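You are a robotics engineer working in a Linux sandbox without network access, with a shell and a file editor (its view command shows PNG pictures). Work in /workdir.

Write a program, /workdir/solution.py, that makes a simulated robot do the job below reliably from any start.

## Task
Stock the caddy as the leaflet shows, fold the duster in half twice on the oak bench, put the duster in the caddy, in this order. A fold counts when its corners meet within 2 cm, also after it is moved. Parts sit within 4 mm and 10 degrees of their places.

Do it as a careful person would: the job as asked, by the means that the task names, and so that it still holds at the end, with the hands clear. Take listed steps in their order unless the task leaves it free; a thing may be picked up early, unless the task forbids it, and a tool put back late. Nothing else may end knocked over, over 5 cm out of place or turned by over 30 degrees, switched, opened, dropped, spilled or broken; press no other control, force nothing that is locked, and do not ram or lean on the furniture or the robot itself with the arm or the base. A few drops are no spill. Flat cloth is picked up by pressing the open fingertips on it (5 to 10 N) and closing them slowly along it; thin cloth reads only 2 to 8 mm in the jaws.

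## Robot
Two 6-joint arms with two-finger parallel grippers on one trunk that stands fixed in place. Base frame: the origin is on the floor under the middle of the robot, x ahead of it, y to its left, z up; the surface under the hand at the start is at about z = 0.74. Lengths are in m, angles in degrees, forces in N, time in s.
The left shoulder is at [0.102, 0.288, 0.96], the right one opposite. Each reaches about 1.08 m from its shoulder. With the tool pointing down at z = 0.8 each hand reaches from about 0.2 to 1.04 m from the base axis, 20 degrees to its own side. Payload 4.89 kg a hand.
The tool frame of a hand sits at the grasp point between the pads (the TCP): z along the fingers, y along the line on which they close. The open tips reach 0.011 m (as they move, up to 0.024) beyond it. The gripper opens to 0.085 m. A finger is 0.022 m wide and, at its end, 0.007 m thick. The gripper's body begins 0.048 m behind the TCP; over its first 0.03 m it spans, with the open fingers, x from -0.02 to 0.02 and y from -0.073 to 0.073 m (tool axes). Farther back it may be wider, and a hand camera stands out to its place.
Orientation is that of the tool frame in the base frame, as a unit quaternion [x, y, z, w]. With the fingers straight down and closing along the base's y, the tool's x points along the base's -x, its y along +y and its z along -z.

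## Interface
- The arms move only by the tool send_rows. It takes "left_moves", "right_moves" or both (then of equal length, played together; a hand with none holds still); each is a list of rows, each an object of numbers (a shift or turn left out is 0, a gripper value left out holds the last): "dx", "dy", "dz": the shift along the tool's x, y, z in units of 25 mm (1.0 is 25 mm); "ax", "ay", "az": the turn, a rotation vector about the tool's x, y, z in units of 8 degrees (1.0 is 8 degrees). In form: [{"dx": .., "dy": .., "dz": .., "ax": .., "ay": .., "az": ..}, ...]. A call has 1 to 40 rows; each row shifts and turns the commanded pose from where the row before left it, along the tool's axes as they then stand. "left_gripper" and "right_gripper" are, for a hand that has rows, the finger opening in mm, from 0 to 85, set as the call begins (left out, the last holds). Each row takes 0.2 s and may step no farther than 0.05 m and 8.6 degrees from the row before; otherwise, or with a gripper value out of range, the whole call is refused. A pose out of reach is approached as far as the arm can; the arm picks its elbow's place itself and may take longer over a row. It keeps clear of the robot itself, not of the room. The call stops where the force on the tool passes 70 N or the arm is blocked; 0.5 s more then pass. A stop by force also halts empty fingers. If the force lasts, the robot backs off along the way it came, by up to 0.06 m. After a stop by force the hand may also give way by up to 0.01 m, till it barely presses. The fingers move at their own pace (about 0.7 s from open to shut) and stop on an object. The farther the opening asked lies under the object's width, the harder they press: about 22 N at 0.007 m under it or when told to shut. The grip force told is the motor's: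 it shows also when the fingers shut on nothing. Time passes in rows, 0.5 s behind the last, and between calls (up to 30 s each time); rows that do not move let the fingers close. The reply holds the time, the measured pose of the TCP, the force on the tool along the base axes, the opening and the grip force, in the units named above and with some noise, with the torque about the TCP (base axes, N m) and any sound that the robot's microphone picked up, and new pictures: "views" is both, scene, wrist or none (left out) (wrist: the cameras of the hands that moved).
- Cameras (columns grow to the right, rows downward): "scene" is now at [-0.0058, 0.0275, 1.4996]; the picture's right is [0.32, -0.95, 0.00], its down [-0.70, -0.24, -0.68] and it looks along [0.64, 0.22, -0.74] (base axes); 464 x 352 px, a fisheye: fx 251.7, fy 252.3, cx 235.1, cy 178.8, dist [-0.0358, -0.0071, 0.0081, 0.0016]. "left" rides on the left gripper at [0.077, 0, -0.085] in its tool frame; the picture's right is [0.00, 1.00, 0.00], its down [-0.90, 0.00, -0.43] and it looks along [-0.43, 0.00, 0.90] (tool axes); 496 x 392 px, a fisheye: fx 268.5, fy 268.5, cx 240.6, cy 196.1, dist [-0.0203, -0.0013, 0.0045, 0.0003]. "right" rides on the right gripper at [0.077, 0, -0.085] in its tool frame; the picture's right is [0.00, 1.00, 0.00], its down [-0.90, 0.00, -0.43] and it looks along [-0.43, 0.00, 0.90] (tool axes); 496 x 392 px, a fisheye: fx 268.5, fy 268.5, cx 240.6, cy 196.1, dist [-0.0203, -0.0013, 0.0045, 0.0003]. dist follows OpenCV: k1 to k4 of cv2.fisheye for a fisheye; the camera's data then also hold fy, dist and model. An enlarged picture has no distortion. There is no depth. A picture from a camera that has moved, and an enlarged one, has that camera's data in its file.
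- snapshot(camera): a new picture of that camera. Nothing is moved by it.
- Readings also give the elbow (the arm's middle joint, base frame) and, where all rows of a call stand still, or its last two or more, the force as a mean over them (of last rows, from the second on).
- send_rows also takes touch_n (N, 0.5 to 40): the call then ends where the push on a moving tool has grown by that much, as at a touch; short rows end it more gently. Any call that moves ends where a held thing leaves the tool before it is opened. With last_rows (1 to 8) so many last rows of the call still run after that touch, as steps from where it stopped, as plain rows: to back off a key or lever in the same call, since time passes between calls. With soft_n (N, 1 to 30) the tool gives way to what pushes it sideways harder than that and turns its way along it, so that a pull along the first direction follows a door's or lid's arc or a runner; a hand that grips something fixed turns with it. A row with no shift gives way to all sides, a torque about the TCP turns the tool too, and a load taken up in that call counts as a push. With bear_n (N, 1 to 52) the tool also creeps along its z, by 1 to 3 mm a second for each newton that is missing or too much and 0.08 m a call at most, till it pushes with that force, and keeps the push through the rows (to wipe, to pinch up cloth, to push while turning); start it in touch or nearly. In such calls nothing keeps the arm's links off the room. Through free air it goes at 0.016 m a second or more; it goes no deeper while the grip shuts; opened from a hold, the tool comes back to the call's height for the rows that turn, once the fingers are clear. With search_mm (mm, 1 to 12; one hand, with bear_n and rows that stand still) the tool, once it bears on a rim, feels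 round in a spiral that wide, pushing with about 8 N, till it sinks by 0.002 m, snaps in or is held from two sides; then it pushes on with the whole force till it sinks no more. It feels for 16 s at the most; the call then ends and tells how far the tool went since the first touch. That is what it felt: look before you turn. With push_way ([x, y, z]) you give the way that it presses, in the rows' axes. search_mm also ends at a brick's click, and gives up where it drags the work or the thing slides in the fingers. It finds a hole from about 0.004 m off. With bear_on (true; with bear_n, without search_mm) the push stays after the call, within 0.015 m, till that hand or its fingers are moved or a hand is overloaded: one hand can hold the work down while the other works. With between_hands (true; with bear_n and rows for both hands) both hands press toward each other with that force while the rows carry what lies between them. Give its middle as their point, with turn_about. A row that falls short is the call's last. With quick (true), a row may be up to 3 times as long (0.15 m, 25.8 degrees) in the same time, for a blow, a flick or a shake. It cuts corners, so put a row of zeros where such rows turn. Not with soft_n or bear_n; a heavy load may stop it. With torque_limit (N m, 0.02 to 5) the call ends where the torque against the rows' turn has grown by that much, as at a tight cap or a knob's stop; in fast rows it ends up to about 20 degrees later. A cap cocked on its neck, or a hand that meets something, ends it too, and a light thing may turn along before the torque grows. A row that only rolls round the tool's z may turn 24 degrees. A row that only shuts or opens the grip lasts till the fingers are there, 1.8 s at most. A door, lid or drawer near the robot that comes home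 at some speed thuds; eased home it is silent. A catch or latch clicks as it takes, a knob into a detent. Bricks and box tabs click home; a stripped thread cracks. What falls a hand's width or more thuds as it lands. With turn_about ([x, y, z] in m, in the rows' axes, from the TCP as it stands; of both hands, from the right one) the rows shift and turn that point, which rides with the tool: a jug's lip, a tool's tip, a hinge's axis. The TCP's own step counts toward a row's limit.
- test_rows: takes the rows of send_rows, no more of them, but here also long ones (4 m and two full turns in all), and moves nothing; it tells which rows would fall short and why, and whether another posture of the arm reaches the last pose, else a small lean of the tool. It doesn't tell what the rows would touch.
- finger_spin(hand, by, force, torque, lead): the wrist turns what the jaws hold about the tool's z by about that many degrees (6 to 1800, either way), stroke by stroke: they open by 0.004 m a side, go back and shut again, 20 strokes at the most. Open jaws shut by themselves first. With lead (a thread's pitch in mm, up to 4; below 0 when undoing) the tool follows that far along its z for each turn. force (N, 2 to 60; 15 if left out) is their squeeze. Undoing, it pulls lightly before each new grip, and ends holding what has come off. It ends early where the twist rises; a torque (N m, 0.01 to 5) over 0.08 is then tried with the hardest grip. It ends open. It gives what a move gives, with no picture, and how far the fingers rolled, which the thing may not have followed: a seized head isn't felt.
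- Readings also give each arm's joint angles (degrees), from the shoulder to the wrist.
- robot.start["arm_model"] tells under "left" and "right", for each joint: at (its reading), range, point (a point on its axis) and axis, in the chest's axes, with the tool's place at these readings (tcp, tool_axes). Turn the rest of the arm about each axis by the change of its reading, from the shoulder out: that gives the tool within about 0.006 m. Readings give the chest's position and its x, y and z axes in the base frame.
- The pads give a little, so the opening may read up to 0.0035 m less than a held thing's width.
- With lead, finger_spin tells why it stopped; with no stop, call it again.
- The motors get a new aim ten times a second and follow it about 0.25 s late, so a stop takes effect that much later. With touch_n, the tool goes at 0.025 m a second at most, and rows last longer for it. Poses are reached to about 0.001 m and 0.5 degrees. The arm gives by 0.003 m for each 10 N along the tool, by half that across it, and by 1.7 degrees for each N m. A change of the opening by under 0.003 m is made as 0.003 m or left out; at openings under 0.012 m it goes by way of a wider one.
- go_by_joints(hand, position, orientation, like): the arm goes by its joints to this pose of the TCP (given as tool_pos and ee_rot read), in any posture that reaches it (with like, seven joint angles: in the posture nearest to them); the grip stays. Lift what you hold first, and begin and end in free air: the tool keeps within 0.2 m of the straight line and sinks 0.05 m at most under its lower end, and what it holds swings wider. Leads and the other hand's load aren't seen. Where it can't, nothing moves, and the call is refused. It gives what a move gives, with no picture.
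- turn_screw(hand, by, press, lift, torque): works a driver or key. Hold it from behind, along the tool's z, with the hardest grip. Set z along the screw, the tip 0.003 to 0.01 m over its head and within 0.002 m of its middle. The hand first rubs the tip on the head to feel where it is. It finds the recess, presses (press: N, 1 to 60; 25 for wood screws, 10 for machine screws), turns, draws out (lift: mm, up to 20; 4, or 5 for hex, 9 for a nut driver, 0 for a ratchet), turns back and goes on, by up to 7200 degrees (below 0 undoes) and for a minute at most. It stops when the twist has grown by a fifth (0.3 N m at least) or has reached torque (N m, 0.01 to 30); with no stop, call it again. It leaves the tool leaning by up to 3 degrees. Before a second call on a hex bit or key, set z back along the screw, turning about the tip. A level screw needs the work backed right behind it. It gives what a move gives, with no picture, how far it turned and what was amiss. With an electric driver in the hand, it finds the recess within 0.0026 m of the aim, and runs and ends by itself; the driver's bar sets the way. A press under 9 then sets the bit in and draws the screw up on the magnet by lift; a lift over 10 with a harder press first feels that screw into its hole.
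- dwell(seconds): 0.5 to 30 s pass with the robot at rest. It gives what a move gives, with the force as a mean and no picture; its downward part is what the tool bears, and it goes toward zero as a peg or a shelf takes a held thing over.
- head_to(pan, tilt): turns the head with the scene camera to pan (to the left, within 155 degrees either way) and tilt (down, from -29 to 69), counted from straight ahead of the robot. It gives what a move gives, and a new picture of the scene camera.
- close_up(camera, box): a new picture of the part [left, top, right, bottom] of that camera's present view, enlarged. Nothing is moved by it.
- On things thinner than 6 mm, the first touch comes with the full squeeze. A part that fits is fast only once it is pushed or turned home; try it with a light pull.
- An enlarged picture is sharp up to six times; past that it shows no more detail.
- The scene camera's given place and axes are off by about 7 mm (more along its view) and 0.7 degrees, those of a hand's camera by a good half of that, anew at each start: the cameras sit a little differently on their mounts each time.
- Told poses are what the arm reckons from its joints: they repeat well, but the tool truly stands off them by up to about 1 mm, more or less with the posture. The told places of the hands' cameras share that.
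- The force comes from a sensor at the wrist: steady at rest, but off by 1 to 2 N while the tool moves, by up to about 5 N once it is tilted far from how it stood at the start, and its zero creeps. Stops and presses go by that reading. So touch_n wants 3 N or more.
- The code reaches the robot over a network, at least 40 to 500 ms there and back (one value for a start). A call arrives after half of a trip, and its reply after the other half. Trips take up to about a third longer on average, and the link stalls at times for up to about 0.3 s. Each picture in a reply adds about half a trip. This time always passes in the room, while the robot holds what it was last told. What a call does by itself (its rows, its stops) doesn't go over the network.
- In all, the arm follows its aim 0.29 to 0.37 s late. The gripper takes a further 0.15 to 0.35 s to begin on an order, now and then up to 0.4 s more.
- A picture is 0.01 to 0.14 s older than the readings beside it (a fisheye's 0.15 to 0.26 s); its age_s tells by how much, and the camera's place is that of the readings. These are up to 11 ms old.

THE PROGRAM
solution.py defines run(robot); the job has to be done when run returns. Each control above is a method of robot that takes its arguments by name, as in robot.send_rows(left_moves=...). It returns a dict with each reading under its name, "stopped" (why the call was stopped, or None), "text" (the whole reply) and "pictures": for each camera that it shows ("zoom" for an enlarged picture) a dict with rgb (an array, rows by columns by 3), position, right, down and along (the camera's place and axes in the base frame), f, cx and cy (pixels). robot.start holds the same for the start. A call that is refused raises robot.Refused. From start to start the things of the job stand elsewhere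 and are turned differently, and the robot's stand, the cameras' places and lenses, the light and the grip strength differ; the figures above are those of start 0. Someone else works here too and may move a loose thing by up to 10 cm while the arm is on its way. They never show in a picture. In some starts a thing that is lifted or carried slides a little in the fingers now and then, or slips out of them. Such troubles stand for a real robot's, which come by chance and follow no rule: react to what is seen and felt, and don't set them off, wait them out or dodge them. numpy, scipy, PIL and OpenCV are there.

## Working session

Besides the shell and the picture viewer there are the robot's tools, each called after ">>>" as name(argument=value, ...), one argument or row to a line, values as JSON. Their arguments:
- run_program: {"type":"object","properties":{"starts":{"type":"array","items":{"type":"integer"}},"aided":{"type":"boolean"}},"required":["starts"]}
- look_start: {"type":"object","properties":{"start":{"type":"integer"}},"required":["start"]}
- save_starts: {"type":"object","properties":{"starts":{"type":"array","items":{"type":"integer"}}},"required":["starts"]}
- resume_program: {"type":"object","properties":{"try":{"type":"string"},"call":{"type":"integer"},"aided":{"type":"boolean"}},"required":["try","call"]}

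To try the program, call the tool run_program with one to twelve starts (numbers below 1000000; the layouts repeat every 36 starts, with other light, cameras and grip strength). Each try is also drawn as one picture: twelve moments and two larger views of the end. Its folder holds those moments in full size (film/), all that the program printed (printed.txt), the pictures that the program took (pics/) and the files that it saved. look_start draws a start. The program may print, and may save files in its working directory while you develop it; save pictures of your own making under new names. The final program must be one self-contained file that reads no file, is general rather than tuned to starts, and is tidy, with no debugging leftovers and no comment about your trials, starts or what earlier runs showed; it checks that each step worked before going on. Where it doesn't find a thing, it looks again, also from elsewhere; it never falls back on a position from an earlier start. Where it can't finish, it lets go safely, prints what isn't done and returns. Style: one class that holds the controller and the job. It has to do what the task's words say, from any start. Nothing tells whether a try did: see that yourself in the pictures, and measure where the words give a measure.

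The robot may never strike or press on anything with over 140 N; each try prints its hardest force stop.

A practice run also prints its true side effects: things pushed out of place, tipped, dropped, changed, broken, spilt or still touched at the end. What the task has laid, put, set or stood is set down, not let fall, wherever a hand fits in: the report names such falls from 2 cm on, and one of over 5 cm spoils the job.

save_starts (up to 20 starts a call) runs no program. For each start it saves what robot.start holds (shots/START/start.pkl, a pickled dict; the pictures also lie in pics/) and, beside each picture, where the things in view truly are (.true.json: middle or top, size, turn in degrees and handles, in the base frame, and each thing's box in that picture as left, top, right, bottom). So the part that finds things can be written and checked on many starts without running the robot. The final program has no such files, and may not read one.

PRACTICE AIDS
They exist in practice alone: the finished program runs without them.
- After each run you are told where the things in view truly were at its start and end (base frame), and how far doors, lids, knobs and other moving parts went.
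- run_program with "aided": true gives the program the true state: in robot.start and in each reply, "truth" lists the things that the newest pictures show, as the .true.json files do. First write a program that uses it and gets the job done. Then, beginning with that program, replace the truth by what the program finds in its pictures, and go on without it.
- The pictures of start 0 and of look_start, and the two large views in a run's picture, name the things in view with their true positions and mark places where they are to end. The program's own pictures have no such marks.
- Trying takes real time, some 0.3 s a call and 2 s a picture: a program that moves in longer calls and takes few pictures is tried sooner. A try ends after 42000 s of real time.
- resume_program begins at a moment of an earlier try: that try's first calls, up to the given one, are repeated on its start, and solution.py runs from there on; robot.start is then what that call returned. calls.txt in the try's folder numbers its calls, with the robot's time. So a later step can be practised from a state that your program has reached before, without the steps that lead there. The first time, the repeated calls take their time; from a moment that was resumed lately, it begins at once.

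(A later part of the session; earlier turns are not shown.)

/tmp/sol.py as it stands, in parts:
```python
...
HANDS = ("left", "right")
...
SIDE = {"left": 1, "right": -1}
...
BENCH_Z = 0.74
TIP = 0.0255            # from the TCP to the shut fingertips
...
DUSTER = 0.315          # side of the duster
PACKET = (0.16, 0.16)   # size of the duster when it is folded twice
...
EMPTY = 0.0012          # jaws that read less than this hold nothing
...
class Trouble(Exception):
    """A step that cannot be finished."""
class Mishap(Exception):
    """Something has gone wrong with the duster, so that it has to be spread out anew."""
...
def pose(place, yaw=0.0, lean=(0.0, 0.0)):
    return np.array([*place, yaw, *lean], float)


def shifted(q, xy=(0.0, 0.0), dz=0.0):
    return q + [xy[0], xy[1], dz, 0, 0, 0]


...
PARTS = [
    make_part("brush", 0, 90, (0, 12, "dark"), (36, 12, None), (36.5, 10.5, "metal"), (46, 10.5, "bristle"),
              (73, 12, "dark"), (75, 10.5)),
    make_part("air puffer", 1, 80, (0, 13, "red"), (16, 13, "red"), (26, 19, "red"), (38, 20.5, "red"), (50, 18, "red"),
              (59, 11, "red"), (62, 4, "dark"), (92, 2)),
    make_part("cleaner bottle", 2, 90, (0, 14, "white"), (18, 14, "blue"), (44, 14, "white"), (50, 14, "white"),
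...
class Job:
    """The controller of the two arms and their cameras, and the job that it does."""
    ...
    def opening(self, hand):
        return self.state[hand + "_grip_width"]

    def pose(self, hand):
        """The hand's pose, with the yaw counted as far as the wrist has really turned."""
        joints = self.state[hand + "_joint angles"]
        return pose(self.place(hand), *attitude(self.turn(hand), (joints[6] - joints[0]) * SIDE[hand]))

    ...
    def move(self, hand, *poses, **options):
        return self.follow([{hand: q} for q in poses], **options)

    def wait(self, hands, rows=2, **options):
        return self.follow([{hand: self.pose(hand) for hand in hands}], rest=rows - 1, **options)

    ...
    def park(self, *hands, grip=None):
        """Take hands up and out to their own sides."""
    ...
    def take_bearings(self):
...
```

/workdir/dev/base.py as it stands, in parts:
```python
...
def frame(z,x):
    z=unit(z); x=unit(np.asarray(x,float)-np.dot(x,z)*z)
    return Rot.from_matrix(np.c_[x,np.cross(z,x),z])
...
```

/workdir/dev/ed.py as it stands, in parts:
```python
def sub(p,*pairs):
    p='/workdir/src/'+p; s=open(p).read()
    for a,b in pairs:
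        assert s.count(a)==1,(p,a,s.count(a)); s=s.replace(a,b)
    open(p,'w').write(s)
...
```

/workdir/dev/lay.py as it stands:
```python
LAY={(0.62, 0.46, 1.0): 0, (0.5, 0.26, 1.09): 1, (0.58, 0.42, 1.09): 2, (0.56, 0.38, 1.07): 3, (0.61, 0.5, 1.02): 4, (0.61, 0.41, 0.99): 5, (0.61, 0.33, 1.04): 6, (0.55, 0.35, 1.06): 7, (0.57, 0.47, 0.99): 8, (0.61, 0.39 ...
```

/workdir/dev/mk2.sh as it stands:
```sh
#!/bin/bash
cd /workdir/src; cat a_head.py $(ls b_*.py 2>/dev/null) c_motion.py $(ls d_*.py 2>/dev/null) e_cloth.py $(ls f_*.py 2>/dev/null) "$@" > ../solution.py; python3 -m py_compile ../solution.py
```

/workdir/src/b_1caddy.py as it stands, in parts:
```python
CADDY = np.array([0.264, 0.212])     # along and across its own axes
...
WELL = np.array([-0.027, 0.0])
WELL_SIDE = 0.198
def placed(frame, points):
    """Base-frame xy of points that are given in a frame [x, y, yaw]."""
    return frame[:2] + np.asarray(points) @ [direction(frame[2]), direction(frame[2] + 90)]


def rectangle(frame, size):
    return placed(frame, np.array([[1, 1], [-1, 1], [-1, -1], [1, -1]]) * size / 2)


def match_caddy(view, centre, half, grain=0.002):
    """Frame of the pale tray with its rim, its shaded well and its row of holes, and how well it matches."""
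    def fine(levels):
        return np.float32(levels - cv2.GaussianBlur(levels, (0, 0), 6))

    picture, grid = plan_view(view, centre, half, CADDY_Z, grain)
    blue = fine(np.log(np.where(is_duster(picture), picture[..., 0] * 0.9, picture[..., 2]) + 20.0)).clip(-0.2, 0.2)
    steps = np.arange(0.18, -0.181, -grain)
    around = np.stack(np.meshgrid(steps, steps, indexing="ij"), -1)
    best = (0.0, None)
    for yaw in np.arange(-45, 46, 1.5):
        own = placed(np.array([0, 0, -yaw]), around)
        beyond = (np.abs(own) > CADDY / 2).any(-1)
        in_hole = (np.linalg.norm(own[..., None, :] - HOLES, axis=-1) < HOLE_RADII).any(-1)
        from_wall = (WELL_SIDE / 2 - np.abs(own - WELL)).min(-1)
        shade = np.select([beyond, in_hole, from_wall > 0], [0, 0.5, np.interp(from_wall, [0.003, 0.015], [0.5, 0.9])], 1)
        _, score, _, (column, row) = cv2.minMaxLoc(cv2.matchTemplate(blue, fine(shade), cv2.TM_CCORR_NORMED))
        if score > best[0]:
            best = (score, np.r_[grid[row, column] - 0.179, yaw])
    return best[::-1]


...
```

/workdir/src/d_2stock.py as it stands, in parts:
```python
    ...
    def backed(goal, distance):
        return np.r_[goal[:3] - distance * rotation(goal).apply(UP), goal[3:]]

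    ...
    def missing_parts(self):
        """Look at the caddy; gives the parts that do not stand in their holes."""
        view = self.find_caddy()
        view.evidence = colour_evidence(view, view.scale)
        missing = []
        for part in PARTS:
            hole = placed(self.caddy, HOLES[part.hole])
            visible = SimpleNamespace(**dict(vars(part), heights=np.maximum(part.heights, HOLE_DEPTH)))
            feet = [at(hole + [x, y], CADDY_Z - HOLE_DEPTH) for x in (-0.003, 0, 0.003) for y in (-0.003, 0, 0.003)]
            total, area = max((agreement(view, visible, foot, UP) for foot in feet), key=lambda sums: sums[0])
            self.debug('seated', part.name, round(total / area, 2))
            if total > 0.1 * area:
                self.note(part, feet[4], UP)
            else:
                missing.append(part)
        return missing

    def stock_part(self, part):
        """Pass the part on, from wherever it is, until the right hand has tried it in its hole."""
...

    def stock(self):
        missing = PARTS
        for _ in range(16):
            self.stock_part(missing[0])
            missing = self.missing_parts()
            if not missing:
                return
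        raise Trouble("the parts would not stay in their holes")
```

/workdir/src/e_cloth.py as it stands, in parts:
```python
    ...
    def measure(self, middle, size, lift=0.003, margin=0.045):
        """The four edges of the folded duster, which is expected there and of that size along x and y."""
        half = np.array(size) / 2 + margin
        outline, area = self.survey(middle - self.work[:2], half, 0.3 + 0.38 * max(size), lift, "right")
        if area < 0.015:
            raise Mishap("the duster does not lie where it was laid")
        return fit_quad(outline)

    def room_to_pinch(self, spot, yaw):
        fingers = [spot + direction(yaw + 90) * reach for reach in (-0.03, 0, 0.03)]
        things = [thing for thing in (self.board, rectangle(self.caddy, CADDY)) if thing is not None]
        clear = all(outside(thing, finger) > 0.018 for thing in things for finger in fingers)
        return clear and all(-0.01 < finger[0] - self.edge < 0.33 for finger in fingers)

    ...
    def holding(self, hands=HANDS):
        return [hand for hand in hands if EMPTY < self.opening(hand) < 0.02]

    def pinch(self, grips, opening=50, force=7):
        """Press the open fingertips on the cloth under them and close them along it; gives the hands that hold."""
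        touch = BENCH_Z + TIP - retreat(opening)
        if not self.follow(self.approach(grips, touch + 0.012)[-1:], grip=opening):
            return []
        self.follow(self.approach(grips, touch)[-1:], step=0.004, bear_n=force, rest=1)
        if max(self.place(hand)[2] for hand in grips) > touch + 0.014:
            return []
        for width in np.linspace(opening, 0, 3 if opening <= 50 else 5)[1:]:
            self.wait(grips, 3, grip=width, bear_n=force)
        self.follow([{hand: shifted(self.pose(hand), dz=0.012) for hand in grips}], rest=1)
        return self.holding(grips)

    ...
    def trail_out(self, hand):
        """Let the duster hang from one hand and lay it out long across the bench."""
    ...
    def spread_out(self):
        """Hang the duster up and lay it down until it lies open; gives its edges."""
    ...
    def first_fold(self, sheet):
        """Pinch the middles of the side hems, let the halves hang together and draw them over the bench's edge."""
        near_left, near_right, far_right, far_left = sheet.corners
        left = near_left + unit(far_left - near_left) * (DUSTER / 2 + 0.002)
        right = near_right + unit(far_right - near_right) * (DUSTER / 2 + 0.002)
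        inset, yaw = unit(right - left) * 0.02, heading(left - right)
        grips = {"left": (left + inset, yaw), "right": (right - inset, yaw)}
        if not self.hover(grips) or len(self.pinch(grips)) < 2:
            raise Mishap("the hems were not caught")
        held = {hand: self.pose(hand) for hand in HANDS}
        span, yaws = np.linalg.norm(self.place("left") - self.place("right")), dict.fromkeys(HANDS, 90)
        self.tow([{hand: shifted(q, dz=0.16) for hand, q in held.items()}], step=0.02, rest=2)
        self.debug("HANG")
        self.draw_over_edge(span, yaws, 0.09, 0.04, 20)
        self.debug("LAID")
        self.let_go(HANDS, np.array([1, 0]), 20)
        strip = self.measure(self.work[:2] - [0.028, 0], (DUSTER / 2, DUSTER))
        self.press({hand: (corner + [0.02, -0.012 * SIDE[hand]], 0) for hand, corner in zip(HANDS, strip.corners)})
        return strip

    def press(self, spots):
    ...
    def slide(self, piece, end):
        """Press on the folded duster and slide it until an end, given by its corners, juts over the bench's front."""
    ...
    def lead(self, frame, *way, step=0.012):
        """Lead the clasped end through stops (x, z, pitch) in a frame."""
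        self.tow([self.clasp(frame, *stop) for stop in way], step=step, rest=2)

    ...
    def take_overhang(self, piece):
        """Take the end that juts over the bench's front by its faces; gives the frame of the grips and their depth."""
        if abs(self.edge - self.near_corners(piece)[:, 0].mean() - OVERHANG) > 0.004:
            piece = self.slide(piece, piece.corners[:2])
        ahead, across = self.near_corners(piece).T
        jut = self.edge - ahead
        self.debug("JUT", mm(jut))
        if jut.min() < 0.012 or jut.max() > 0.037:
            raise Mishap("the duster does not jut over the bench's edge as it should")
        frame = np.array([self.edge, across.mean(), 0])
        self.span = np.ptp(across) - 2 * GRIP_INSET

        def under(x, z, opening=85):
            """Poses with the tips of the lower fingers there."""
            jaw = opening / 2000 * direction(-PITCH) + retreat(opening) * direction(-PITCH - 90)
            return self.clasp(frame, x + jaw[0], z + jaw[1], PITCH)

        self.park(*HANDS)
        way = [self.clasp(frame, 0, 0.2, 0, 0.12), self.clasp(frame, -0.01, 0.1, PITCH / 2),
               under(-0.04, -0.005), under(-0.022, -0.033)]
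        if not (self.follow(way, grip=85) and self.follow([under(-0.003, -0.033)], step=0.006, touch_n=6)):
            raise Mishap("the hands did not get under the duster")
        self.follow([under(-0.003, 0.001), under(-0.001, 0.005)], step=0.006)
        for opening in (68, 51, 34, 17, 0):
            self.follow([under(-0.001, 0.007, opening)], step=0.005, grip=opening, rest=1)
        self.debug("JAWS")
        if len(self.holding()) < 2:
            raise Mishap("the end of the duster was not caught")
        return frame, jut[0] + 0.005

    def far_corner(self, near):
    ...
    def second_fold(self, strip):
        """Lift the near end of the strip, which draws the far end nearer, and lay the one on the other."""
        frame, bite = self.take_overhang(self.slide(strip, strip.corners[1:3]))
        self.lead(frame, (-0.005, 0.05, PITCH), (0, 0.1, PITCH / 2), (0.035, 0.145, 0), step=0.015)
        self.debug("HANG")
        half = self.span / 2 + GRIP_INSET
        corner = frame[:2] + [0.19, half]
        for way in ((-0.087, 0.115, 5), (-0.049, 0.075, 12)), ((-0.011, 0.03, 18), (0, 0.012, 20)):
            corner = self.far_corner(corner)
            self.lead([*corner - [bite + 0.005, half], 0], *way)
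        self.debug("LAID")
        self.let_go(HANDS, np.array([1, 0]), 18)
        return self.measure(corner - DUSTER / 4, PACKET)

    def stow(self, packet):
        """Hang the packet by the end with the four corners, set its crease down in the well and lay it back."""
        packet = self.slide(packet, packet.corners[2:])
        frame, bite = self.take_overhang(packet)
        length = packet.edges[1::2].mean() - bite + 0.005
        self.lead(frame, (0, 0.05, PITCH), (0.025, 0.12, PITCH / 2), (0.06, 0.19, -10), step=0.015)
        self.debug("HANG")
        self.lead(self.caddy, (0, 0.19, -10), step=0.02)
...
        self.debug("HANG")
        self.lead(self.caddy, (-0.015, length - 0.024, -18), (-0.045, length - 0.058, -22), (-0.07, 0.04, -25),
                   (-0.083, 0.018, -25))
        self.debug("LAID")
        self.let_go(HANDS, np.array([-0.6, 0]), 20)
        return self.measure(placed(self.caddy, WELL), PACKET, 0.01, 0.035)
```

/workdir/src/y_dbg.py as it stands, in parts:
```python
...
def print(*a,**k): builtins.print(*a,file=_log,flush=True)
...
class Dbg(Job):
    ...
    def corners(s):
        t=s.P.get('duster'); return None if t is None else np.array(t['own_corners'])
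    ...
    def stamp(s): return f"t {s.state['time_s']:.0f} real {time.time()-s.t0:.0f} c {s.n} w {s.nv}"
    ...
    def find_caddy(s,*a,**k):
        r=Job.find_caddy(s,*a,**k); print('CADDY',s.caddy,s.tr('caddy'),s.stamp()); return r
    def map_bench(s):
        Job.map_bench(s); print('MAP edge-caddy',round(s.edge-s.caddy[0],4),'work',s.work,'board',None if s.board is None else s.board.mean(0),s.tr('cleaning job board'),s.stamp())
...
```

View /tmp/a.png

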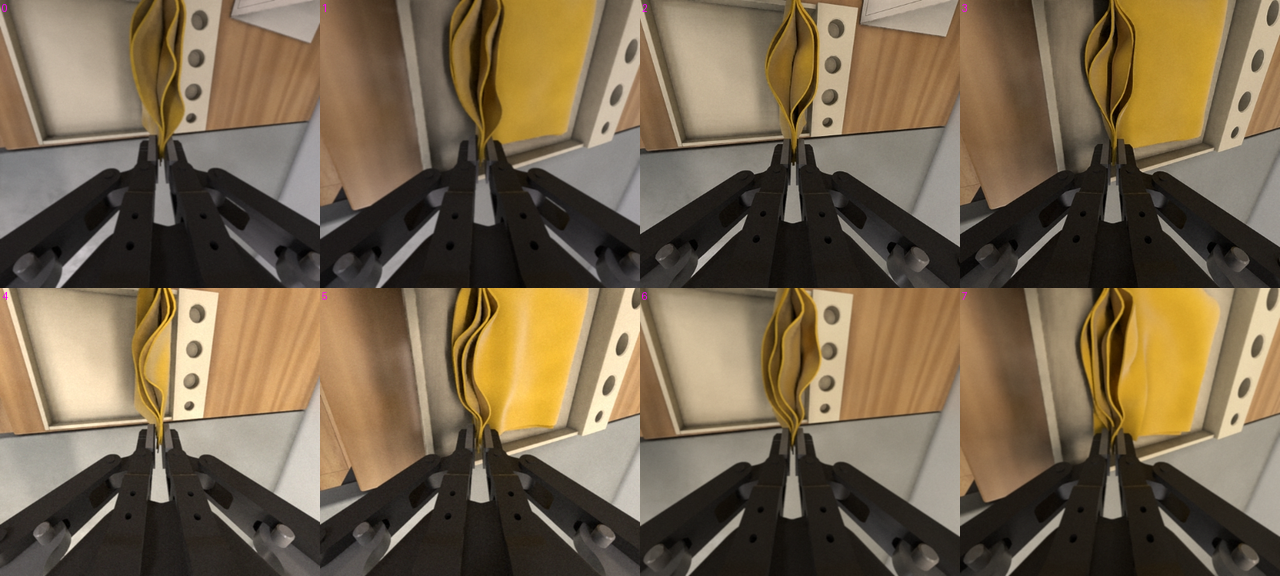

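```bash
cd /workdir && cat > /tmp/p.py <<'E'
exec(open('/workdir/dev/ed.py').read())
sub('b_1caddy.py',
('''def rectangle(frame, size):''','''def seen_from(frame, points):
    """Base-frame xy of points, given in a frame [x, y, yaw]."""
    return placed(np.array([0, 0, -frame[2]]), np.asarray(points) - frame[:2])


def rectangle(frame, size):'''),
('own = placed(np.array([0, 0, -yaw]), around)','own = seen_from(np.array([0, 0, yaw]), around)'))
sub('e_cloth.py',
('''        things = [thing for thing in (self.board, rectangle(self.caddy, CADDY)) if thing is not None]
        clear = all(''','''        if np.abs(seen_from(self.caddy, fingers) - WELL + [0.01, 0]).max() < 0.072:
            return True
        things = [thing for thing in (self.board, rectangle(self.caddy, CADDY)) if thing is not None]
        clear = all('''),
('> touch + 0.014:','> touch + 0.021:'),
('''        return frame, jut[0] + 0.005
''','''        self.span += 0.004      # pulls the edge straight as it is lifted
        return frame, jut[0] + 0.005
'''),
('''        strip = self.measure(self.work[:2] - [0.028, 0], (DUSTER / 2, DUSTER))
''','''        strip = self.measure(self.work[:2] - [0.028, 0], (DUSTER / 2, DUSTER))
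        if np.abs(strip.edges - [DUSTER, DUSTER / 2] * 2).max() > 0.022 or strip.stray > 0.018:
            raise Mishap("the first fold is not neat")
'''),
('''        return self.measure(corner - DUSTER / 4, PACKET)
''','''        packet = self.measure(corner - DUSTER / 4, PACKET)
        if np.abs(packet.edges - DUSTER / 2).max() > 0.011 or packet.stray > 0.0085:
            raise Mishap("the second fold is not neat")
        return packet
'''),
('''        packet = self.slide(packet, packet.corners[2:])
''','''        self.find_caddy()
        packet = self.slide(packet, packet.corners[2:])
'''),
('''        self.lead(self.caddy, (0.047, length + 0.03, -10))
        self.lead(self.caddy, (0.047, length + 0.008, -10), (0.017, length - 0.002, -14))
''','''        self.lead(self.caddy, (0.05, length + 0.03, -10))
        self.lead(self.caddy, (0.05, length + 0.006, -10), (0.02, length - 0.004, -14))
'''),
('''(-0.015, length - 0.024, -18), (-0.045, length - 0.058, -22), (-0.07, 0.04, -25),
                   (-0.083, 0.018, -25))''','''(-0.012, length - 0.027, -18), (-0.042, length - 0.061, -22), (-0.067, 0.039, -25),
                  (-0.08, 0.018, -25))'''),
('''        return self.measure(placed(self.caddy, WELL), PACKET, 0.01, 0.035)
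''','''        packet = self.measure(placed(self.caddy, WELL), PACKET, 0.01, 0.035)
        inside = np.abs(seen_from(self.caddy, packet.outline) - WELL).max() < WELL_SIDE / 2 - 0.001
        if not inside or packet.edges.min() < 0.135 or packet.stray > 0.011:
            raise Mishap("the duster does not lie neatly in the caddy")
'''))
E
python /tmp/p.py && cat > src/f_job.py <<'E'

    # ---------------------------------------------------------------- the job

    def lay_down_duster(self):
        """Put the duster back on the bench from wherever the hands have it, and clear the hands."""
        self.wait(HANDS, 3)
        keeper = next(iter(self.holding()), None)
        for hand in HANDS:
            if hand != keeper:
                self.wait([hand], 3, grip=max(30, self.opening(hand) * 1000 - 1))
                self.move(hand, shifted(self.pose(hand), (-0.015, 0.03 * SIDE[hand]), 0.04), step=0.02)
                self.park(hand)
        if keeper:
            self.trail_out(keeper)

    def fold_and_stow(self):
        """Fold the duster and put it away; begin anew whenever a check shows that a step went wrong."""
        for _ in range(6):
            self.find_caddy()
            self.map_bench()
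            try:
                return self.stow(self.second_fold(self.first_fold(self.spread_out())))
            except Mishap as mishap:
                print(f"Folding anew: {mishap}.")
                self.lay_down_duster()
        raise Trouble("the duster could not be folded and put away")

    def clear_hands(self):
        """Set down whatever is still held, and take both hands out of the way."""
        for hand in HANDS:
            if self.opening(hand) > EMPTY and self.state[hand + "_gripper_force"] > 5:
                now = self.pose(hand)
                self.move(hand, shifted(now, dz=BENCH_Z + TIP + 0.005 - now[2]), step=0.01, touch_n=4)
                self.wait([hand], 4, grip=min(85, self.opening(hand) * 1000 + 20))
                self.move(hand, self.backed(self.pose(hand), 0.075), step=0.025)
        self.park(*HANDS)

    def do(self):
        undone = ["stocking the caddy", "folding the duster and putting it in the caddy"]
        try:
            self.take_bearings()
            self.stock(PARTS)
            undone = undone[1:]
            self.fold_and_stow()
            undone = ["putting back a part that has left its hole"]
            self.stock(self.missing_parts())
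            print("Done: the caddy is stocked, and the duster lies in it, folded twice.")
        except (Trouble, self.robot.Refused) as trouble:
            print(f"Not done: {'; '.join(undone)} ({trouble}).")
        try:
            self.clear_hands()
        except (Trouble, self.robot.Refused) as trouble:
            print(f"The hands are not clear ({trouble}).")


def run(robot):
    Job(robot).do()
E
cat > /tmp/p.py <<'E'
exec(open('/workdir/dev/ed.py').read())
sub('d_2stock.py',('''    def stock(self):
        missing = PARTS
        for _ in range(16):
            self.stock_part(missing[0])
            missing = self.missing_parts()
            if not missing:
                return
''','''    def stock(self, missing):
        for _ in range(17):
            if not missing:
                return
            self.stock_part(missing[0])
            missing = self.missing_parts()
'''))
E
python /tmp/p.py
cat > src/z4.py <<'E'
def run(robot):
    s=Dbg(robot); s.cap=2400
    try: s.do(); print('END',s.stamp())
    except Exception: print(traceback.format_exc()[-600:])
E
bash dev/mk2.sh y_dbg.py z4.py; python dev/lay.py 2>/dev/null | head -40; cat dev/brief.py
```

```text
import sys,re
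for f in sys.argv[1:]:
    print('=====',f); n=0
    for l in open(f'runs/{f}/log.txt'):
        l=l.rstrip()
        if l.startswith('CAL') or l.startswith('SEARCH') : continue
        if l.startswith('   truth') and not any(k in l for k in('caddy','board','leaflet')): continue
        if l.startswith('seated'): print(l.split()[-1],end=' '); continue
        if l.startswith('SCAN'): continue
        if l.startswith('  LOC'):
            m=re.search(r'ERR \[(.*?)\]',l)
            if m and max(abs(float(x)) for x in m.group(1).split(','))<2.6: continue
        l=re.sub(r'np.float64|array|real \d+ ','',l); l=re.sub(r' +',' ',l)
        if l.startswith('RELEASE') or l.startswith('INSERT'): continue
        print(l[:150]); n+=1
        if n>int(__import__('os').environ.get('N',40)): break
```

>>> run_program(
  starts=[252,253,254,255,256,257,258,259,260,261,262,263],
  aided=true,
)

```text
start 252: the program ran to its end; ended at 1512 s after 801 calls; force stops 1, the hardest at 86 N; side effects: none; picture: runs/066_start252/film.png
truly, at the start (base frame, m): stubby brush middle [0.499, 0.344, 0.786], turned -158.0 degrees; air puffer middle [0.643, 0.434, 0.795], turned 141.0 degrees; cleaner bottle middle [0.582, 0.459, 0.785], turned 41.0 degrees; swab tube middle [0.435, 0.467, 0.783], turned -29.0 degrees; duster middle [0.638, 0.136, 0.759], its own corners [[0.581, 0.112, 0.741], [0.549, 0.187, 0.741], [0.624, 0.121, 0.776], [0.659, 0.076, 0.741]], 21% lying open; oak bench top [0.678, 0.08, 0.74], turned -90.0 degrees; caddy top [0.521, -0.225, 0.746], turned -90.0 degrees; caddy middle [0.548, -0.225, 0.755], turned -90.0 degrees; cleaning job board middle [0.548, 0.415, 0.744], turned -90.0 degrees; leaflet middle [0.846, 0.062, 0.873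], turned -99.0 degrees
truly, at the end (base frame, m): stubby brush middle [0.65, -0.149, 0.791], turned -167.0 degrees; air puffer middle [0.65, -0.201, 0.8], turned 117.0 degrees; cleaner bottle middle [0.651, -0.255, 0.79], turned -95.0 degrees; swab tube middle [0.651, -0.302, 0.788], turned -53.0 degrees; duster middle [0.515, -0.228, 0.75], its own corners [[0.44, -0.3, 0.759], [0.438, -0.302, 0.755], [0.436, -0.298, 0.752], [0.453, -0.302, 0.755]], 27% lying open; oak bench top [0.678, 0.08, 0.74], turned -90.0 degrees; caddy top [0.521, -0.225, 0.746], turned -90.0 degrees; cleaning job board middle [0.548, 0.415, 0.744], turned -90.0 degrees
truly, parts that move: door lever turns from 0 (shut) to 40 (open) degrees: -0 at the start, -0 to -0 on the way, -0 at the end

start 253: the program ran to its end; ended at 966 s after 607 calls; force stops 0; side effects: none; picture: runs/066_start253/film.png
truly, at the start (base frame, m): stubby brush middle [0.679, 0.363, 0.786], turned -134.0 degrees; air puffer middle [0.487, 0.298, 0.795], turned -100.0 degrees; cleaner bottle middle [0.474, 0.385, 0.785], turned 51.0 degrees; swab tube middle [0.609, 0.349, 0.783], turned -93.0 degrees; duster middle [0.688, 0.004, 0.761], its own corners [[0.632, -0.032, 0.741], [0.588, 0.053, 0.741], [0.728, -0.046, 0.779], [0.7, -0.05, 0.745]], 21% lying open; caddy top [0.571, -0.325, 0.746], turned -90.0 degrees; cleaning job board middle [0.59, 0.311, 0.744], turned -91.0 degrees; caddy middle [0.598, -0.325, 0.755], turned -90.0 degrees; leaflet middle [0.874, 0.041, 0.873], turned -96.0 degrees
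truly, at the end (base frame, m): stubby brush middle [0.704, -0.25, 0.791], turned 97.0 degrees; air puffer middle [0.702, -0.303, 0.8], turned 157.0 degrees; cleaner bottle middle [0.703, -0.356, 0.79], turned 39.0 degrees; swab tube middle [0.702, -0.404, 0.788], turned 158.0 degrees; duster middle [0.568, -0.33, 0.75], its own corners [[0.495, -0.401, 0.756], [0.491, -0.401, 0.755], [0.491, -0.405, 0.749], [0.493, -0.404, 0.747]], 26% lying open; oak bench top [0.728, -0.02, 0.74], turned -90.0 degrees; caddy top [0.574, -0.325, 0.746], turned -91.0 degrees; cleaning job board middle [0.59, 0.311, 0.744], turned -91.0 degrees; caddy middle [0.601, -0.325, 0.755], turned -91.0 degrees
truly, parts that move: door lever turns from 0 (shut) to 40 (open) degrees: -0 at the start, -0 to -0 on the way, -0 at the end

start 254: the program ran to its end; ended at 2401 s after 1091 calls; force stops 0; side effects: duster is still touched; picture: runs/066_start254/film.png
truly, at the start (base frame, m): stubby brush middle [0.524, 0.291, 0.786], turned -1.0 degrees; air puffer middle [0.649, 0.345, 0.795], turned 60.0 degrees; cleaner bottle middle [0.656, 0.254, 0.754], turned 0.0 degrees; swab tube middle [0.483, 0.337, 0.783], turned -104.0 degrees; duster middle [0.684, 0.045, 0.758], its own corners [[0.628, 0.005, 0.741], [0.589, 0.09, 0.741], [0.742, 0.022, 0.741], [0.697, -0.048, 0.741]], 24% lying open; oak bench top [0.728, 0.03, 0.74], turned -90.0 degrees; caddy top [0.571, -0.275, 0.746], turned -90.0 degrees; caddy middle [0.598, -0.275, 0.755], turned -90.0 degrees; cleaning job board middle [0.598, 0.365, 0.744], turned -90.0 degrees; leaflet middle [0.895, 0.088, 0.873], turned -85.0 degrees
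truly, at the end (base frame, m): stubby brush middle [0.688, -0.207, 0.791], turned 66.0 degrees; air puffer middle [0.69, -0.259, 0.8], turned -57.0 degrees; cleaner bottle middle [0.691, -0.313, 0.79], turned 102.0 degrees; swab tube middle [0.691, -0.361, 0.788], turned 123.0 degrees; duster middle [0.649, 0.068, 0.751], its own corners [[0.701, 0.142, 0.766], [0.723, -0.07, 0.779], [0.596, 0.163, 0.744], [0.501, 0.186, 0.749]], 37% lying open; oak bench top [0.728, 0.03, 0.74], turned -90.0 degrees; caddy top [0.561, -0.286, 0.746], turned -89.0 degrees; leaflet middle [0.895, 0.088, 0.873], turned -85.0 degrees; caddy middle [0.588, -0.285, 0.755], turned -89.0 degrees; cleaning job board middle [0.598, 0.365, 0.744], turned -90.0 degrees

start 255: the program ran to its end; ended at 1308 s after 709 calls; force stops 0; side effects: none; picture: runs/066_start255/film.png
truly, at the start (base frame, m): stubby brush middle [0.761, 0.425, 0.752], turned -92.0 degrees; air puffer middle [0.623, 0.42, 0.795], turned -4.0 degrees; cleaner bottle middle [0.509, 0.29, 0.754], turned -2.0 degrees; swab tube middle [0.555, 0.484, 0.783], turned 78.0 degrees; duster middle [0.614, 0.087, 0.759], its own corners [[0.54, 0.021, 0.741], [0.505, 0.121, 0.741], [0.723, 0.087, 0.759], [0.638, 0.004, 0.741]], 26% lying open; oak bench top [0.728, 0.08, 0.74], turned -90.0 degrees; caddy top [0.571, -0.225, 0.746], turned -90.0 degrees; cleaning job board middle [0.598, 0.415, 0.744], turned -90.0 degrees; caddy middle [0.598, -0.225, 0.755], turned -90.0 degrees
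truly, at the end (base frame, m): stubby brush middle [0.7, -0.149, 0.791], turned -91.0 degrees; air puffer middle [0.7, -0.201, 0.8], turned -31.0 degrees; cleaner bottle middle [0.7, -0.255, 0.79], turned -47.0 degrees; swab tube middle [0.7, -0.303, 0.788], turned 63.0 degrees; duster middle [0.567, -0.227, 0.75], its own corners [[0.489, -0.302, 0.747], [0.49, -0.302, 0.754], [0.489, -0.299, 0.754], [0.503, -0.296, 0.761]], 26% lying open; oak bench top [0.728, 0.08, 0.74], turned -90.0 degrees; caddy top [0.571, -0.225, 0.746], turned -90.0 degrees; cleaning job board middle [0.598, 0.415, 0.744], turned -90.0 degrees
truly, parts that move: door lever turns from 0 (shut) to 40 (open) degrees: -0 at the start, -0 to -0 on the way, -0 at the end

start 256: the program ran to its end; ended at 1168 s after 595 calls; force stops 0; side effects: none; picture: runs/066_start256/film.png
truly, at the start (base frame, m): stubby brush middle [0.639, 0.45, 0.786], turned -144.0 degrees; air puffer middle [0.513, 0.48, 0.795], turned -8.0 degrees; cleaner bottle middle [0.668, 0.387, 0.785], turned 97.0 degrees; swab tube middle [0.597, 0.461, 0.783], turned 119.0 degrees; duster middle [0.718, 0.129, 0.762], its own corners [[0.663, 0.102, 0.741], [0.637, 0.184, 0.741], [0.799, 0.139, 0.741], [0.748, 0.027, 0.741]], 22% lying open; caddy top [0.621, -0.175, 0.746], turned -90.0 degrees; cleaning job board middle [0.623, 0.431, 0.744], turned -103.0 degrees; caddy middle [0.648, -0.175, 0.755], turned -90.0 degrees
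truly, at the end (base frame, m): stubby brush middle [0.751, -0.1, 0.791], turned -125.0 degrees; air puffer middle [0.751, -0.152, 0.8], turned -26.0 degrees; cleaner bottle middle [0.751, -0.206, 0.79], turned -22.0 degrees; swab tube middle [0.75, -0.254, 0.788], turned -10.0 degrees; duster middle [0.615, -0.179, 0.75], its own corners [[0.539, -0.252, 0.75], [0.546, -0.248, 0.753], [0.539, -0.256, 0.747], [0.539, -0.256, 0.749]], 27% lying open; oak bench top [0.778, 0.13, 0.74], turned -90.0 degrees; caddy top [0.622, -0.175, 0.746], turned -90.0 degrees; cleaning job board middle [0.623, 0.431, 0.744], turned -103.0 degrees

start 257: the program ran to its end; ended at 2401 s after 1173 calls; force stops 2, the hardest at 91 N; side effects: none; picture: runs/066_start257/film.png
truly, at the start (base frame, m): stubby brush middle [0.577, 0.311, 0.786], turned -43.0 degrees; air puffer middle [0.426, 0.362, 0.795], turned 84.0 degrees; cleaner bottle middle [0.454, 0.432, 0.785], turned 13.0 degrees; swab tube middle [0.665, 0.39, 0.783], turned 20.0 degrees; duster middle [0.619, 0.037, 0.759], its own corners [[0.56, -0.011, 0.741], [0.527, 0.083, 0.741], [0.69, 0.0, 0.741], [0.666, -0.058, 0.741]], 22% lying open; oak bench top [0.678, 0.03, 0.74], turned -90.0 degrees; caddy top [0.521, -0.275, 0.746], turned -90.0 degrees; cleaning job board middle [0.548, 0.365, 0.744], turned -90.0 degrees; caddy middle [0.548, -0.275, 0.755], turned -90.0 degrees; leaflet middle [0.851, 0.035, 0.873], turned -96.0 degrees
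truly, at the end (base frame, m): stubby brush middle [0.649, -0.201, 0.791], turned -50.0 degrees; air puffer middle [0.65, -0.252, 0.8], turned -54.0 degrees; cleaner bottle middle [0.649, -0.307, 0.79], turned -4.0 degrees; swab tube middle [0.649, -0.354, 0.788], turned -118.0 degrees; duster middle [0.491, 0.059, 0.743], its own corners [[0.419, -0.101, 0.741], [0.42, -0.095, 0.741], [0.422, 0.221, 0.741], [0.419, 0.207, 0.757]], 51% lying open; oak bench top [0.678, 0.03, 0.74], turned -90.0 degrees; caddy top [0.52, -0.276, 0.746], turned -90.0 degrees; caddy middle [0.547, -0.276, 0.755], turned -90.0 degrees; leaflet middle [0.851, 0.035, 0.873], turned -96.0 degrees; cleaning job board middle [0.548, 0.365, 0.744], turned -90.0 degrees
truly, parts that move: door lever turns from 0 (shut) to 40 (open) degrees: -0 at the start, -0 to -0 on the way, -0 at the end

start 258: the program ran to its end; ended at 1971 s after 1042 calls; force stops 0; side effects: none; picture: runs/066_start258/film.png
truly, at the start (base frame, m): stubby brush middle [0.576, 0.358, 0.786], turned -56.0 degrees; air puffer middle [0.782, 0.341, 0.761], turned -98.0 degrees; cleaner bottle middle [0.584, 0.277, 0.785], turned -105.0 degrees; swab tube middle [0.646, 0.244, 0.783], turned 160.0 degrees; duster middle [0.662, -0.007, 0.764], its own corners [[0.608, -0.057, 0.741], [0.565, 0.023, 0.746], [0.688, -0.027, 0.798], [0.68, -0.11, 0.741]], 19% lying open; oak bench top [0.728, -0.02, 0.74], turned -90.0 degrees; caddy top [0.571, -0.325, 0.746], turned -90.0 degrees; caddy middle [0.598, -0.325, 0.755], turned -90.0 degrees; cleaning job board middle [0.598, 0.315, 0.744], turned -90.0 degrees
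truly, at the end (base frame, m): stubby brush middle [0.7, -0.243, 0.791], turned -156.0 degrees; air puffer middle [0.7, -0.295, 0.8], turned -180.0 degrees; cleaner bottle middle [0.7, -0.349, 0.79], turned 129.0 degrees; swab tube middle [0.7, -0.397, 0.788], turned 33.0 degrees; duster middle [0.559, -0.325, 0.75], its own corners [[0.482, -0.398, 0.749], [0.481, -0.392, 0.749], [0.489, -0.394, 0.761], [0.484, -0.397, 0.747]], 26% lying open; oak bench top [0.728, -0.02, 0.74], turned -90.0 degrees; caddy top [0.571, -0.319, 0.746], turned -90.0 degrees; cleaning job board middle [0.598, 0.315, 0.744], turned -90.0 degrees; caddy middle [0.598, -0.319, 0.755], turned -90.0 degrees
truly, parts that move: door lever turns from 0 (shut) to 40 (open) degrees: -0 at the start, -0 to -0 on the way, -0 at the end

start 259: the program ran to its end; ended at 2007 s after 981 calls; force stops 0; side effects: none; picture: runs/066_start259/film.png
truly, at the start (base frame, m): stubby brush middle [0.58, 0.335, 0.786], turned 75.0 degrees; air puffer middle [0.772, 0.321, 0.795], turned -52.0 degrees; cleaner bottle middle [0.665, 0.342, 0.785], turned -105.0 degrees; swab tube middle [0.535, 0.411, 0.783], turned -122.0 degrees; duster middle [0.701, 0.087, 0.759], its own corners [[0.617, 0.042, 0.743], [0.614, 0.15, 0.741], [0.683, 0.078, 0.789], [0.701, -0.018, 0.741]], 22% lying open; oak bench top [0.778, 0.03, 0.74], turned -90.0 degrees; caddy top [0.621, -0.275, 0.746], turned -90.0 degrees; cleaning job board middle [0.648, 0.365, 0.744], turned -90.0 degrees; caddy middle [0.648, -0.275, 0.755], turned -90.0 degrees
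truly, at the end (base frame, m): stubby brush middle [0.749, -0.199, 0.791], turned 69.0 degrees; air puffer middle [0.75, -0.251, 0.8], turned -171.0 degrees; cleaner bottle middle [0.75, -0.306, 0.79], turned -107.0 degrees; swab tube middle [0.75, -0.353, 0.788], turned 121.0 degrees; duster middle [0.613, -0.28, 0.751], its own corners [[0.54, -0.351, 0.765], [0.538, -0.347, 0.763], [0.539, -0.355, 0.764], [0.552, -0.352, 0.755]], 27% lying open; oak bench top [0.778, 0.03, 0.74], turned -90.0 degrees; caddy top [0.62, -0.275, 0.746], turned -90.0 degrees; cleaning job board middle [0.648, 0.365, 0.744], turned -90.0 degrees
truly, parts that move: door lever turns from 0 (shut) to 40 (open) degrees: -0 at the start, -0 to -0 on the way, -0 at the end

start 260: the program ran to its end; ended at 2401 s after 1203 calls; force stops 4, the hardest at 103 N; side effects: duster is still touched; picture: runs/066_start260/film.png
truly, at the start (base frame, m): stubby brush middle [0.528, 0.537, 0.786], turned 50.0 degrees; air puffer middle [0.572, 0.336, 0.761], turned 5.0 degrees; cleaner bottle middle [0.675, 0.351, 0.754], turned 4.0 degrees; swab tube middle [0.49, 0.469, 0.783], turned 165.0 degrees; duster middle [0.618, 0.153, 0.762], its own corners [[0.561, 0.091, 0.752], [0.531, 0.193, 0.741], [0.643, 0.113, 0.79], [0.689, 0.073, 0.741]], 19% lying open; oak bench top [0.678, 0.13, 0.74], turned -90.0 degrees; caddy top [0.521, -0.175, 0.746], turned -90.0 degrees; cleaning job board middle [0.548, 0.465, 0.744], turned -90.0 degrees; caddy middle [0.548, -0.175, 0.755], turned -90.0 degrees; leaflet middle [0.802, 0.177, 0.873], turned -93.0 degrees
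truly, at the end (base frame, m): stubby brush middle [0.649, -0.099, 0.791], turned 28.0 degrees; air puffer middle [0.649, -0.15, 0.8], turned 66.0 degrees; cleaner bottle middle [0.65, -0.204, 0.79], turned 157.0 degrees; swab tube middle [0.65, -0.252, 0.788], turned 22.0 degrees; duster middle [0.415, 0.054, 0.744], its own corners [[0.361, -0.039, 0.746], [0.366, -0.038, 0.741], [0.38, -0.025, 0.769], [0.36, -0.033, 0.753]], 26% lying open; oak bench top [0.678, 0.13, 0.74], turned -90.0 degrees; caddy top [0.52, -0.174, 0.746], turned -90.0 degrees; caddy middle [0.547, -0.174, 0.755], turned -90.0 degrees; cleaning job board middle [0.548, 0.465, 0.744], turned -90.0 degrees; leaflet middle [0.802, 0.177, 0.873], turned -93.0 degrees

start 261: the program ran to its end; ended at 2406 s after 1067 calls; force stops 0; side effects: none; picture: runs/066_start261/film.png
truly, at the start (base frame, m): stubby brush middle [0.659, 0.195, 0.752], turned 180.0 degrees; air puffer middle [0.654, 0.305, 0.795], turned 57.0 degrees; cleaner bottle middle [0.558, 0.201, 0.754], turned 2.0 degrees; swab tube middle [0.433, 0.262, 0.783], turned 98.0 degrees; duster middle [0.592, 0.032, 0.761], its own corners [[0.512, -0.005, 0.741], [0.499, 0.084, 0.741], [0.596, 0.001, 0.781], [0.633, -0.048, 0.741]], 21% lying open; oak bench top [0.678, -0.02, 0.74], turned -90.0 degrees; caddy top [0.521, -0.325, 0.746], turned -90.0 degrees; cleaning job board middle [0.548, 0.315, 0.744], turned -90.0 degrees; caddy middle [0.548, -0.325, 0.755], turned -90.0 degrees; leaflet middle [0.844, 0.063, 0.873], turned -93.0 degrees
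truly, at the end (base frame, m): stubby brush middle [0.649, -0.247, 0.791], turned 180.0 degrees; air puffer middle [0.651, -0.299, 0.8], turned -66.0 degrees; cleaner bottle middle [0.651, -0.354, 0.79], turned 88.0 degrees; swab tube middle [0.651, -0.401, 0.788], turned -21.0 degrees; duster middle [0.637, 0.006, 0.749], its own corners [[0.568, 0.14, 0.747], [0.581, 0.056, 0.761], [0.647, -0.182, 0.762], [0.673, -0.085, 0.794]], 34% lying open; oak bench top [0.678, -0.02, 0.74], turned -90.0 degrees; caddy top [0.521, -0.324, 0.746], turned -90.0 degrees; caddy middle [0.548, -0.324, 0.755], turned -90.0 degrees; cleaning job board middle [0.548, 0.315, 0.744], turned -90.0 degrees; leaflet middle [0.844, 0.063, 0.873], turned -93.0 degrees
truly, parts that move: door lever turns from 0 (shut) to 40 (open) degrees: -0 at the start, -0 to -0 on the way, -0 at the end

start 262: the program ran to its end; ended at 1129 s after 601 calls; force stops 0; side effects: none; picture: runs/066_start262/film.png
truly, at the start (base frame, m): stubby brush middle [0.641, 0.329, 0.786], turned 164.0 degrees; air puffer middle [0.499, 0.374, 0.795], turned -80.0 degrees; cleaner bottle middle [0.718, 0.204, 0.754], turned -176.0 degrees; swab tube middle [0.591, 0.322, 0.783], turned 78.0 degrees; duster middle [0.707, 0.038, 0.759], its own corners [[0.647, 0.012, 0.741], [0.61, 0.086, 0.741], [0.733, -0.01, 0.77], [0.723, -0.045, 0.746]], 20% lying open; oak bench top [0.728, -0.02, 0.74], turned -90.0 degrees; caddy top [0.571, -0.325, 0.746], turned -90.0 degrees; cleaning job board middle [0.598, 0.315, 0.744], turned -90.0 degrees; caddy middle [0.598, -0.325, 0.755], turned -90.0 degrees; leaflet middle [0.905, -0.041, 0.873], turned -95.0 degrees
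truly, at the end (base frame, m): stubby brush middle [0.7, -0.246, 0.791], turned 45.0 degrees; air puffer middle [0.701, -0.298, 0.8], turned 155.0 degrees; cleaner bottle middle [0.701, -0.351, 0.79], turned 12.0 degrees; swab tube middle [0.702, -0.399, 0.788], turned -54.0 degrees; duster middle [0.57, -0.327, 0.75], its own corners [[0.497, -0.405, 0.747], [0.502, -0.402, 0.758], [0.498, -0.404, 0.757], [0.497, -0.404, 0.755]], 27% lying open; oak bench top [0.728, -0.02, 0.74], turned -90.0 degrees; caddy top [0.572, -0.323, 0.746], turned -89.0 degrees; cleaning job board middle [0.598, 0.315, 0.744], turned -90.0 degrees; caddy middle [0.599, -0.323, 0.755], turned -89.0 degrees

start 263: the program ran to its end; ended at 895 s after 552 calls; force stops 0; side effects: none; picture: runs/066_start263/film.png
truly, at the start (base frame, m): stubby brush middle [0.706, 0.239, 0.786], turned -50.0 degrees; air puffer middle [0.658, 0.329, 0.795], turned -95.0 degrees; cleaner bottle middle [0.574, 0.37, 0.785], turned -78.0 degrees; swab tube middle [0.623, 0.257, 0.783], turned -23.0 degrees; duster middle [0.633, -0.03, 0.761], its own corners [[0.58, -0.069, 0.741], [0.535, 0.012, 0.743], [0.632, -0.047, 0.795], [0.679, -0.14, 0.741]], 22% lying open; oak bench top [0.728, -0.02, 0.74], turned -90.0 degrees; caddy top [0.571, -0.325, 0.746], turned -90.0 degrees; cleaning job board middle [0.593, 0.312, 0.744], turned -90.0 degrees; caddy middle [0.598, -0.325, 0.755], turned -90.0 degrees; leaflet middle [0.864, -0.035, 0.873], turned -94.0 degrees
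truly, at the end (base frame, m): stubby brush middle [0.7, -0.25, 0.791], turned -160.0 degrees; air puffer middle [0.7, -0.303, 0.8], turned 127.0 degrees; cleaner bottle middle [0.7, -0.357, 0.79], turned -90.0 degrees; swab tube middle [0.7, -0.405, 0.788], turned -134.0 degrees; duster middle [0.564, -0.327, 0.75], its own corners [[0.486, -0.401, 0.755], [0.498, -0.402, 0.757], [0.491, -0.399, 0.747], [0.495, -0.407, 0.747]], 27% lying open; oak bench top [0.728, -0.02, 0.74], turned -90.0 degrees; caddy top [0.571, -0.326, 0.746], turned -90.0 degrees; cleaning job board middle [0.593, 0.312, 0.744], turned -90.0 degrees; caddy middle [0.598, -0.326, 0.755], turned -90.0 degrees
```

```bash
cd /workdir; cat > dev/g.py <<'E'
import sys,glob,re,ast,numpy as np
for d in sorted(glob.glob('runs/'+sys.argv[1]+'*')):
    L=open(d+'/log.txt').read().split('\n'); print('==',d[5:]); n=0; o=''; on=False
    for i,l in enumerate(L):
        if l.startswith('SURVEY'): n+=1
        if l.startswith('SHEET'): sh=l,L[i+1]
        if l.startswith('MEASURE') and 'TRUE' in L[i+1]:
            C=np.array(ast.literal_eval(re.search(r'TRUE (\[\[.*?\]\])',L[i+1]).group(1))); tag=l.split()[1]
            e=re.search(r'edges (\[.*?\]) stray (\S+)',l); E='/'.join('%.0f'%v for v in ast.literal_eval(e.group(1)))+' s%.0f'%float(e.group(2))
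            D=np.linalg.norm(C[:,None]-C,axis=-1); w=L[i+1].split()[-1]
            if tag=='first_fold':
                S='/'.join('%.0f'%v for v in ast.literal_eval(re.search(r'edges (\[.*?\])',sh[0]).group(1)))
                k=np.argsort(-C[:,1]); pr=[sorted(k[:2],key=lambda j:C[j,2]),sorted(k[2:],key=lambda j:C[j,2])]
                o+=f"  n{n-1} {S} F1 w{w} "+' '.join("%.0f,%.0f,%.0f"%tuple(C[b]-C[a]) for a,b in pr)+' '+E
            elif tag in('second_fold','stow'): o+=f" | {'F2' if tag[1]=='e' else 'ST'} w{w} max {D.max():.0f} {E}"
            n=0
        if l.startswith(('Folding','Not done','Done','KeyError','Traceback')): print(o,'->',l[:60].replace('Folding anew: ',''),('n%d'%n if n else '')); o=''
        if l.startswith(('STOP','SHORT')): o+=' ['+l[:16]+']'
E
python dev/g.py 066
```

```text
== 066_start252
  n18 319/270/301/267 F1 w171 -6,-9,5 -5,-11,3 325/157/310/160 s6 [STOP c 726 stopp] | F2 w175 max 23 160/157/158/162 s3 | ST w179 max 18 157/156/159/156 s2 -> Done: the caddy is stocked, and the duster lies in it, folde 
== 066_start253
 [SHORT c 338 {'ri]  n5 312/312/316/318 F1 w189 0,0,2 -1,1,2 318/157/316/160 s5 | F2 w193 max 9 160/158/161/159 s4 | ST w197 max 10 158/158/160/157 s3 -> Done: the caddy is stocked, and the duster lies in it, folde 
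== 066_start254
 [SHORT c 305 {'ri]  n4 319/290/309/278 F1 w174 -3,1,2 0,2,2 316/158/317/159 s4 -> the duster does not jut over the bench's edge  
  n6 314/269/307/292 F1 w186 5,4,3 -4,7,3 342/165/284/149 s27 -> the first fold is not neat. 
  n5 314/301/309/305 F1 w195 -24,36,6 3,-5,1 321/156/312/160 s6 -> the duster does not jut over the bench's edge  
 -> KeyError: 'time cap' n11
== 066_start255
 [SHORT c 429 {'le]  n5 312/285/314/283 F1 w172 -4,-3,3 0,-3,6 320/157/313/158 s4 -> the duster does not jut over the bench's edge  
  n5 312/270/314/275 F1 w183 2,-7,13 0,-6,10 319/157/314/158 s4 | F2 w187 max 21 158/157/159/158 s2 | ST w190 max 21 156/156/158/154 s2 -> Done: the caddy is stocked, and the duster lies in it, folde 
== 066_start256
  n8 314/283/314/287 F1 w158 -1,-5,1 -3,-4,3 320/158/313/159 s4 | F2 w162 max 16 160/157/159/159 s2 | ST w166 max 12 159/156/159/156 s2 -> Done: the caddy is stocked, and the duster lies in it, folde 
== 066_start257
  n5 315/310/311/314 F1 w160 0,-3,8 -1,2,1 316/158/314/159 s5 [STOP c 456 stopp] -> the duster does not jut over the bench's edge  
  n5 312/285/316/285 F1 w171 1,8,6 -6,10,7 321/159/314/157 s6 [STOP c 579 stopp] -> the duster does not jut over the bench's edge  
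 [SHORT c 872 {'le]  n13 314/303/312/320 F1 w190 2,7,1 -3,14,15 328/156/310/160 s6 | F2 w195 max 28 159/158/162/158 s4 | ST w199 max 32 160/152/156/156 s4 -> the duster does not lie neatly in the caddy. 
 -> KeyError: 'time cap' n8
== 066_start258
  n4 317/287/314/286 F1 w169 -14,-5,0 2,-7,3 322/160/312/154 s7 -> the duster does not jut over the bench's edge  
 [STOP c 596 stopp]  n8 313/267/318/270 F1 w183 -1,2,1 -2,4,3 317/157/316/159 s4 | F2 w188 max 22 160/161/160/161 s3 | ST w192 max 21 164/156/157/144 s3 -> the duster does not lie neatly in the caddy. 
  n13 313/284/317/289 F1 w209 -1,2,1 -3,5,12 320/158/314/159 s6 | F2 w213 max 13 160/156/161/162 s4 | ST w217 max 15 160/158/159/155 s4 -> Done: the caddy is stocked, and the duster lies in it, folde 
== 066_start259
  n6 312/316/313/308 F1 w159 1,1,2 -1,2,5 318/158/313/158 s5 -> the duster does not jut over the bench's edge  
  n8 317/315/305/293 F1 w173 -7,-7,5 -5,-5,1 324/158/309/159 s6 | F2 w178 max 36 154/154/170/168 s10 -> the second fold is not neat. 
 [SHORT c 771 {'le]  n8 315/284/313/286 F1 w190 -6,7,8 4,-11,2 320/157/313/158 s5 | F2 w195 max 20 160/155/163/162 s4 | ST w198 max 17 162/157/157/154 s3 -> Done: the caddy is stocked, and the duster lies in it, folde 
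== 066_start260
  n5 312/311/315/315 F1 w185 -1,-4,4 -3,-1,2 320/159/312/159 s5 [STOP c 538 stopp] [SHORT c 556 {'le] -> the hands did not get under the duster. 
 [SHORT c 559 {'le] [SHORT c 560 {'le]  n8 316/286/315/288 F1 w199 -1,3,5 -1,2,4 319/158/317/159 s4 [STOP c 733 stopp] -> the duster does not jut over the bench's edge  
  n11 317/308/315/311 F1 w216 -1,1,4 2,3,9 319/159/319/161 s3 [STOP c 980 stopp] -> the duster does not jut over the bench's edge  
 [SHORT c 1050 {'r] [SHORT c 1051 {'l] [SHORT c 1052 {'l] [SHORT c 1057 {'l] [SHORT c 1058 {'l] [SHORT c 1059 {'l] [SHORT c 1061 {'l] [SHORT c 1063 {'l] [SHORT c 1065 {'l] [SHORT c 1067 {'l] [SHORT c 1069 {'l] [SHORT c 1071 {'l] [SHORT c 1072 {'l] [STOP c 1073 stop]  n7 316/317/312/313 F1 w229 -1,3,6 1,9,8 320/158/314/159 s5 [STOP c 1158 stop] | F2 w234 max 33 159/159/158/160 s4 -> KeyError: 'time cap' 
== 066_start261
 [SHORT c 634 {'le] [SHORT c 637 {'ri]  n15 311/278/309/283 F1 w205 -8,-10,1 -1,-10,0 324/156/312/159 s8 -> the duster does not jut over the bench's edge  
 -> the hems were not caught. n7
 -> KeyError: 'time cap' n10
== 066_start262
 [STOP c 386 stopp]  n6 312/284/315/284 F1 w171 -3,-5,7 -3,-3,1 318/157/315/158 s4 | F2 w175 max 14 160/158/158/156 s3 | ST w178 max 12 156/156/159/155 s2 -> Done: the caddy is stocked, and the duster lies in it, folde 
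== 066_start263
 [STOP c 185 stopp]  n6 314/293/312/304 F1 w159 -9,-7,0 1,-6,2 326/158/309/161 s8 | F2 w164 max 18 159/158/161/160 s5 | ST w167 max 13 158/160/158/156 s2 -> Done: the caddy is stocked, and the duster lies in it, folde 
```

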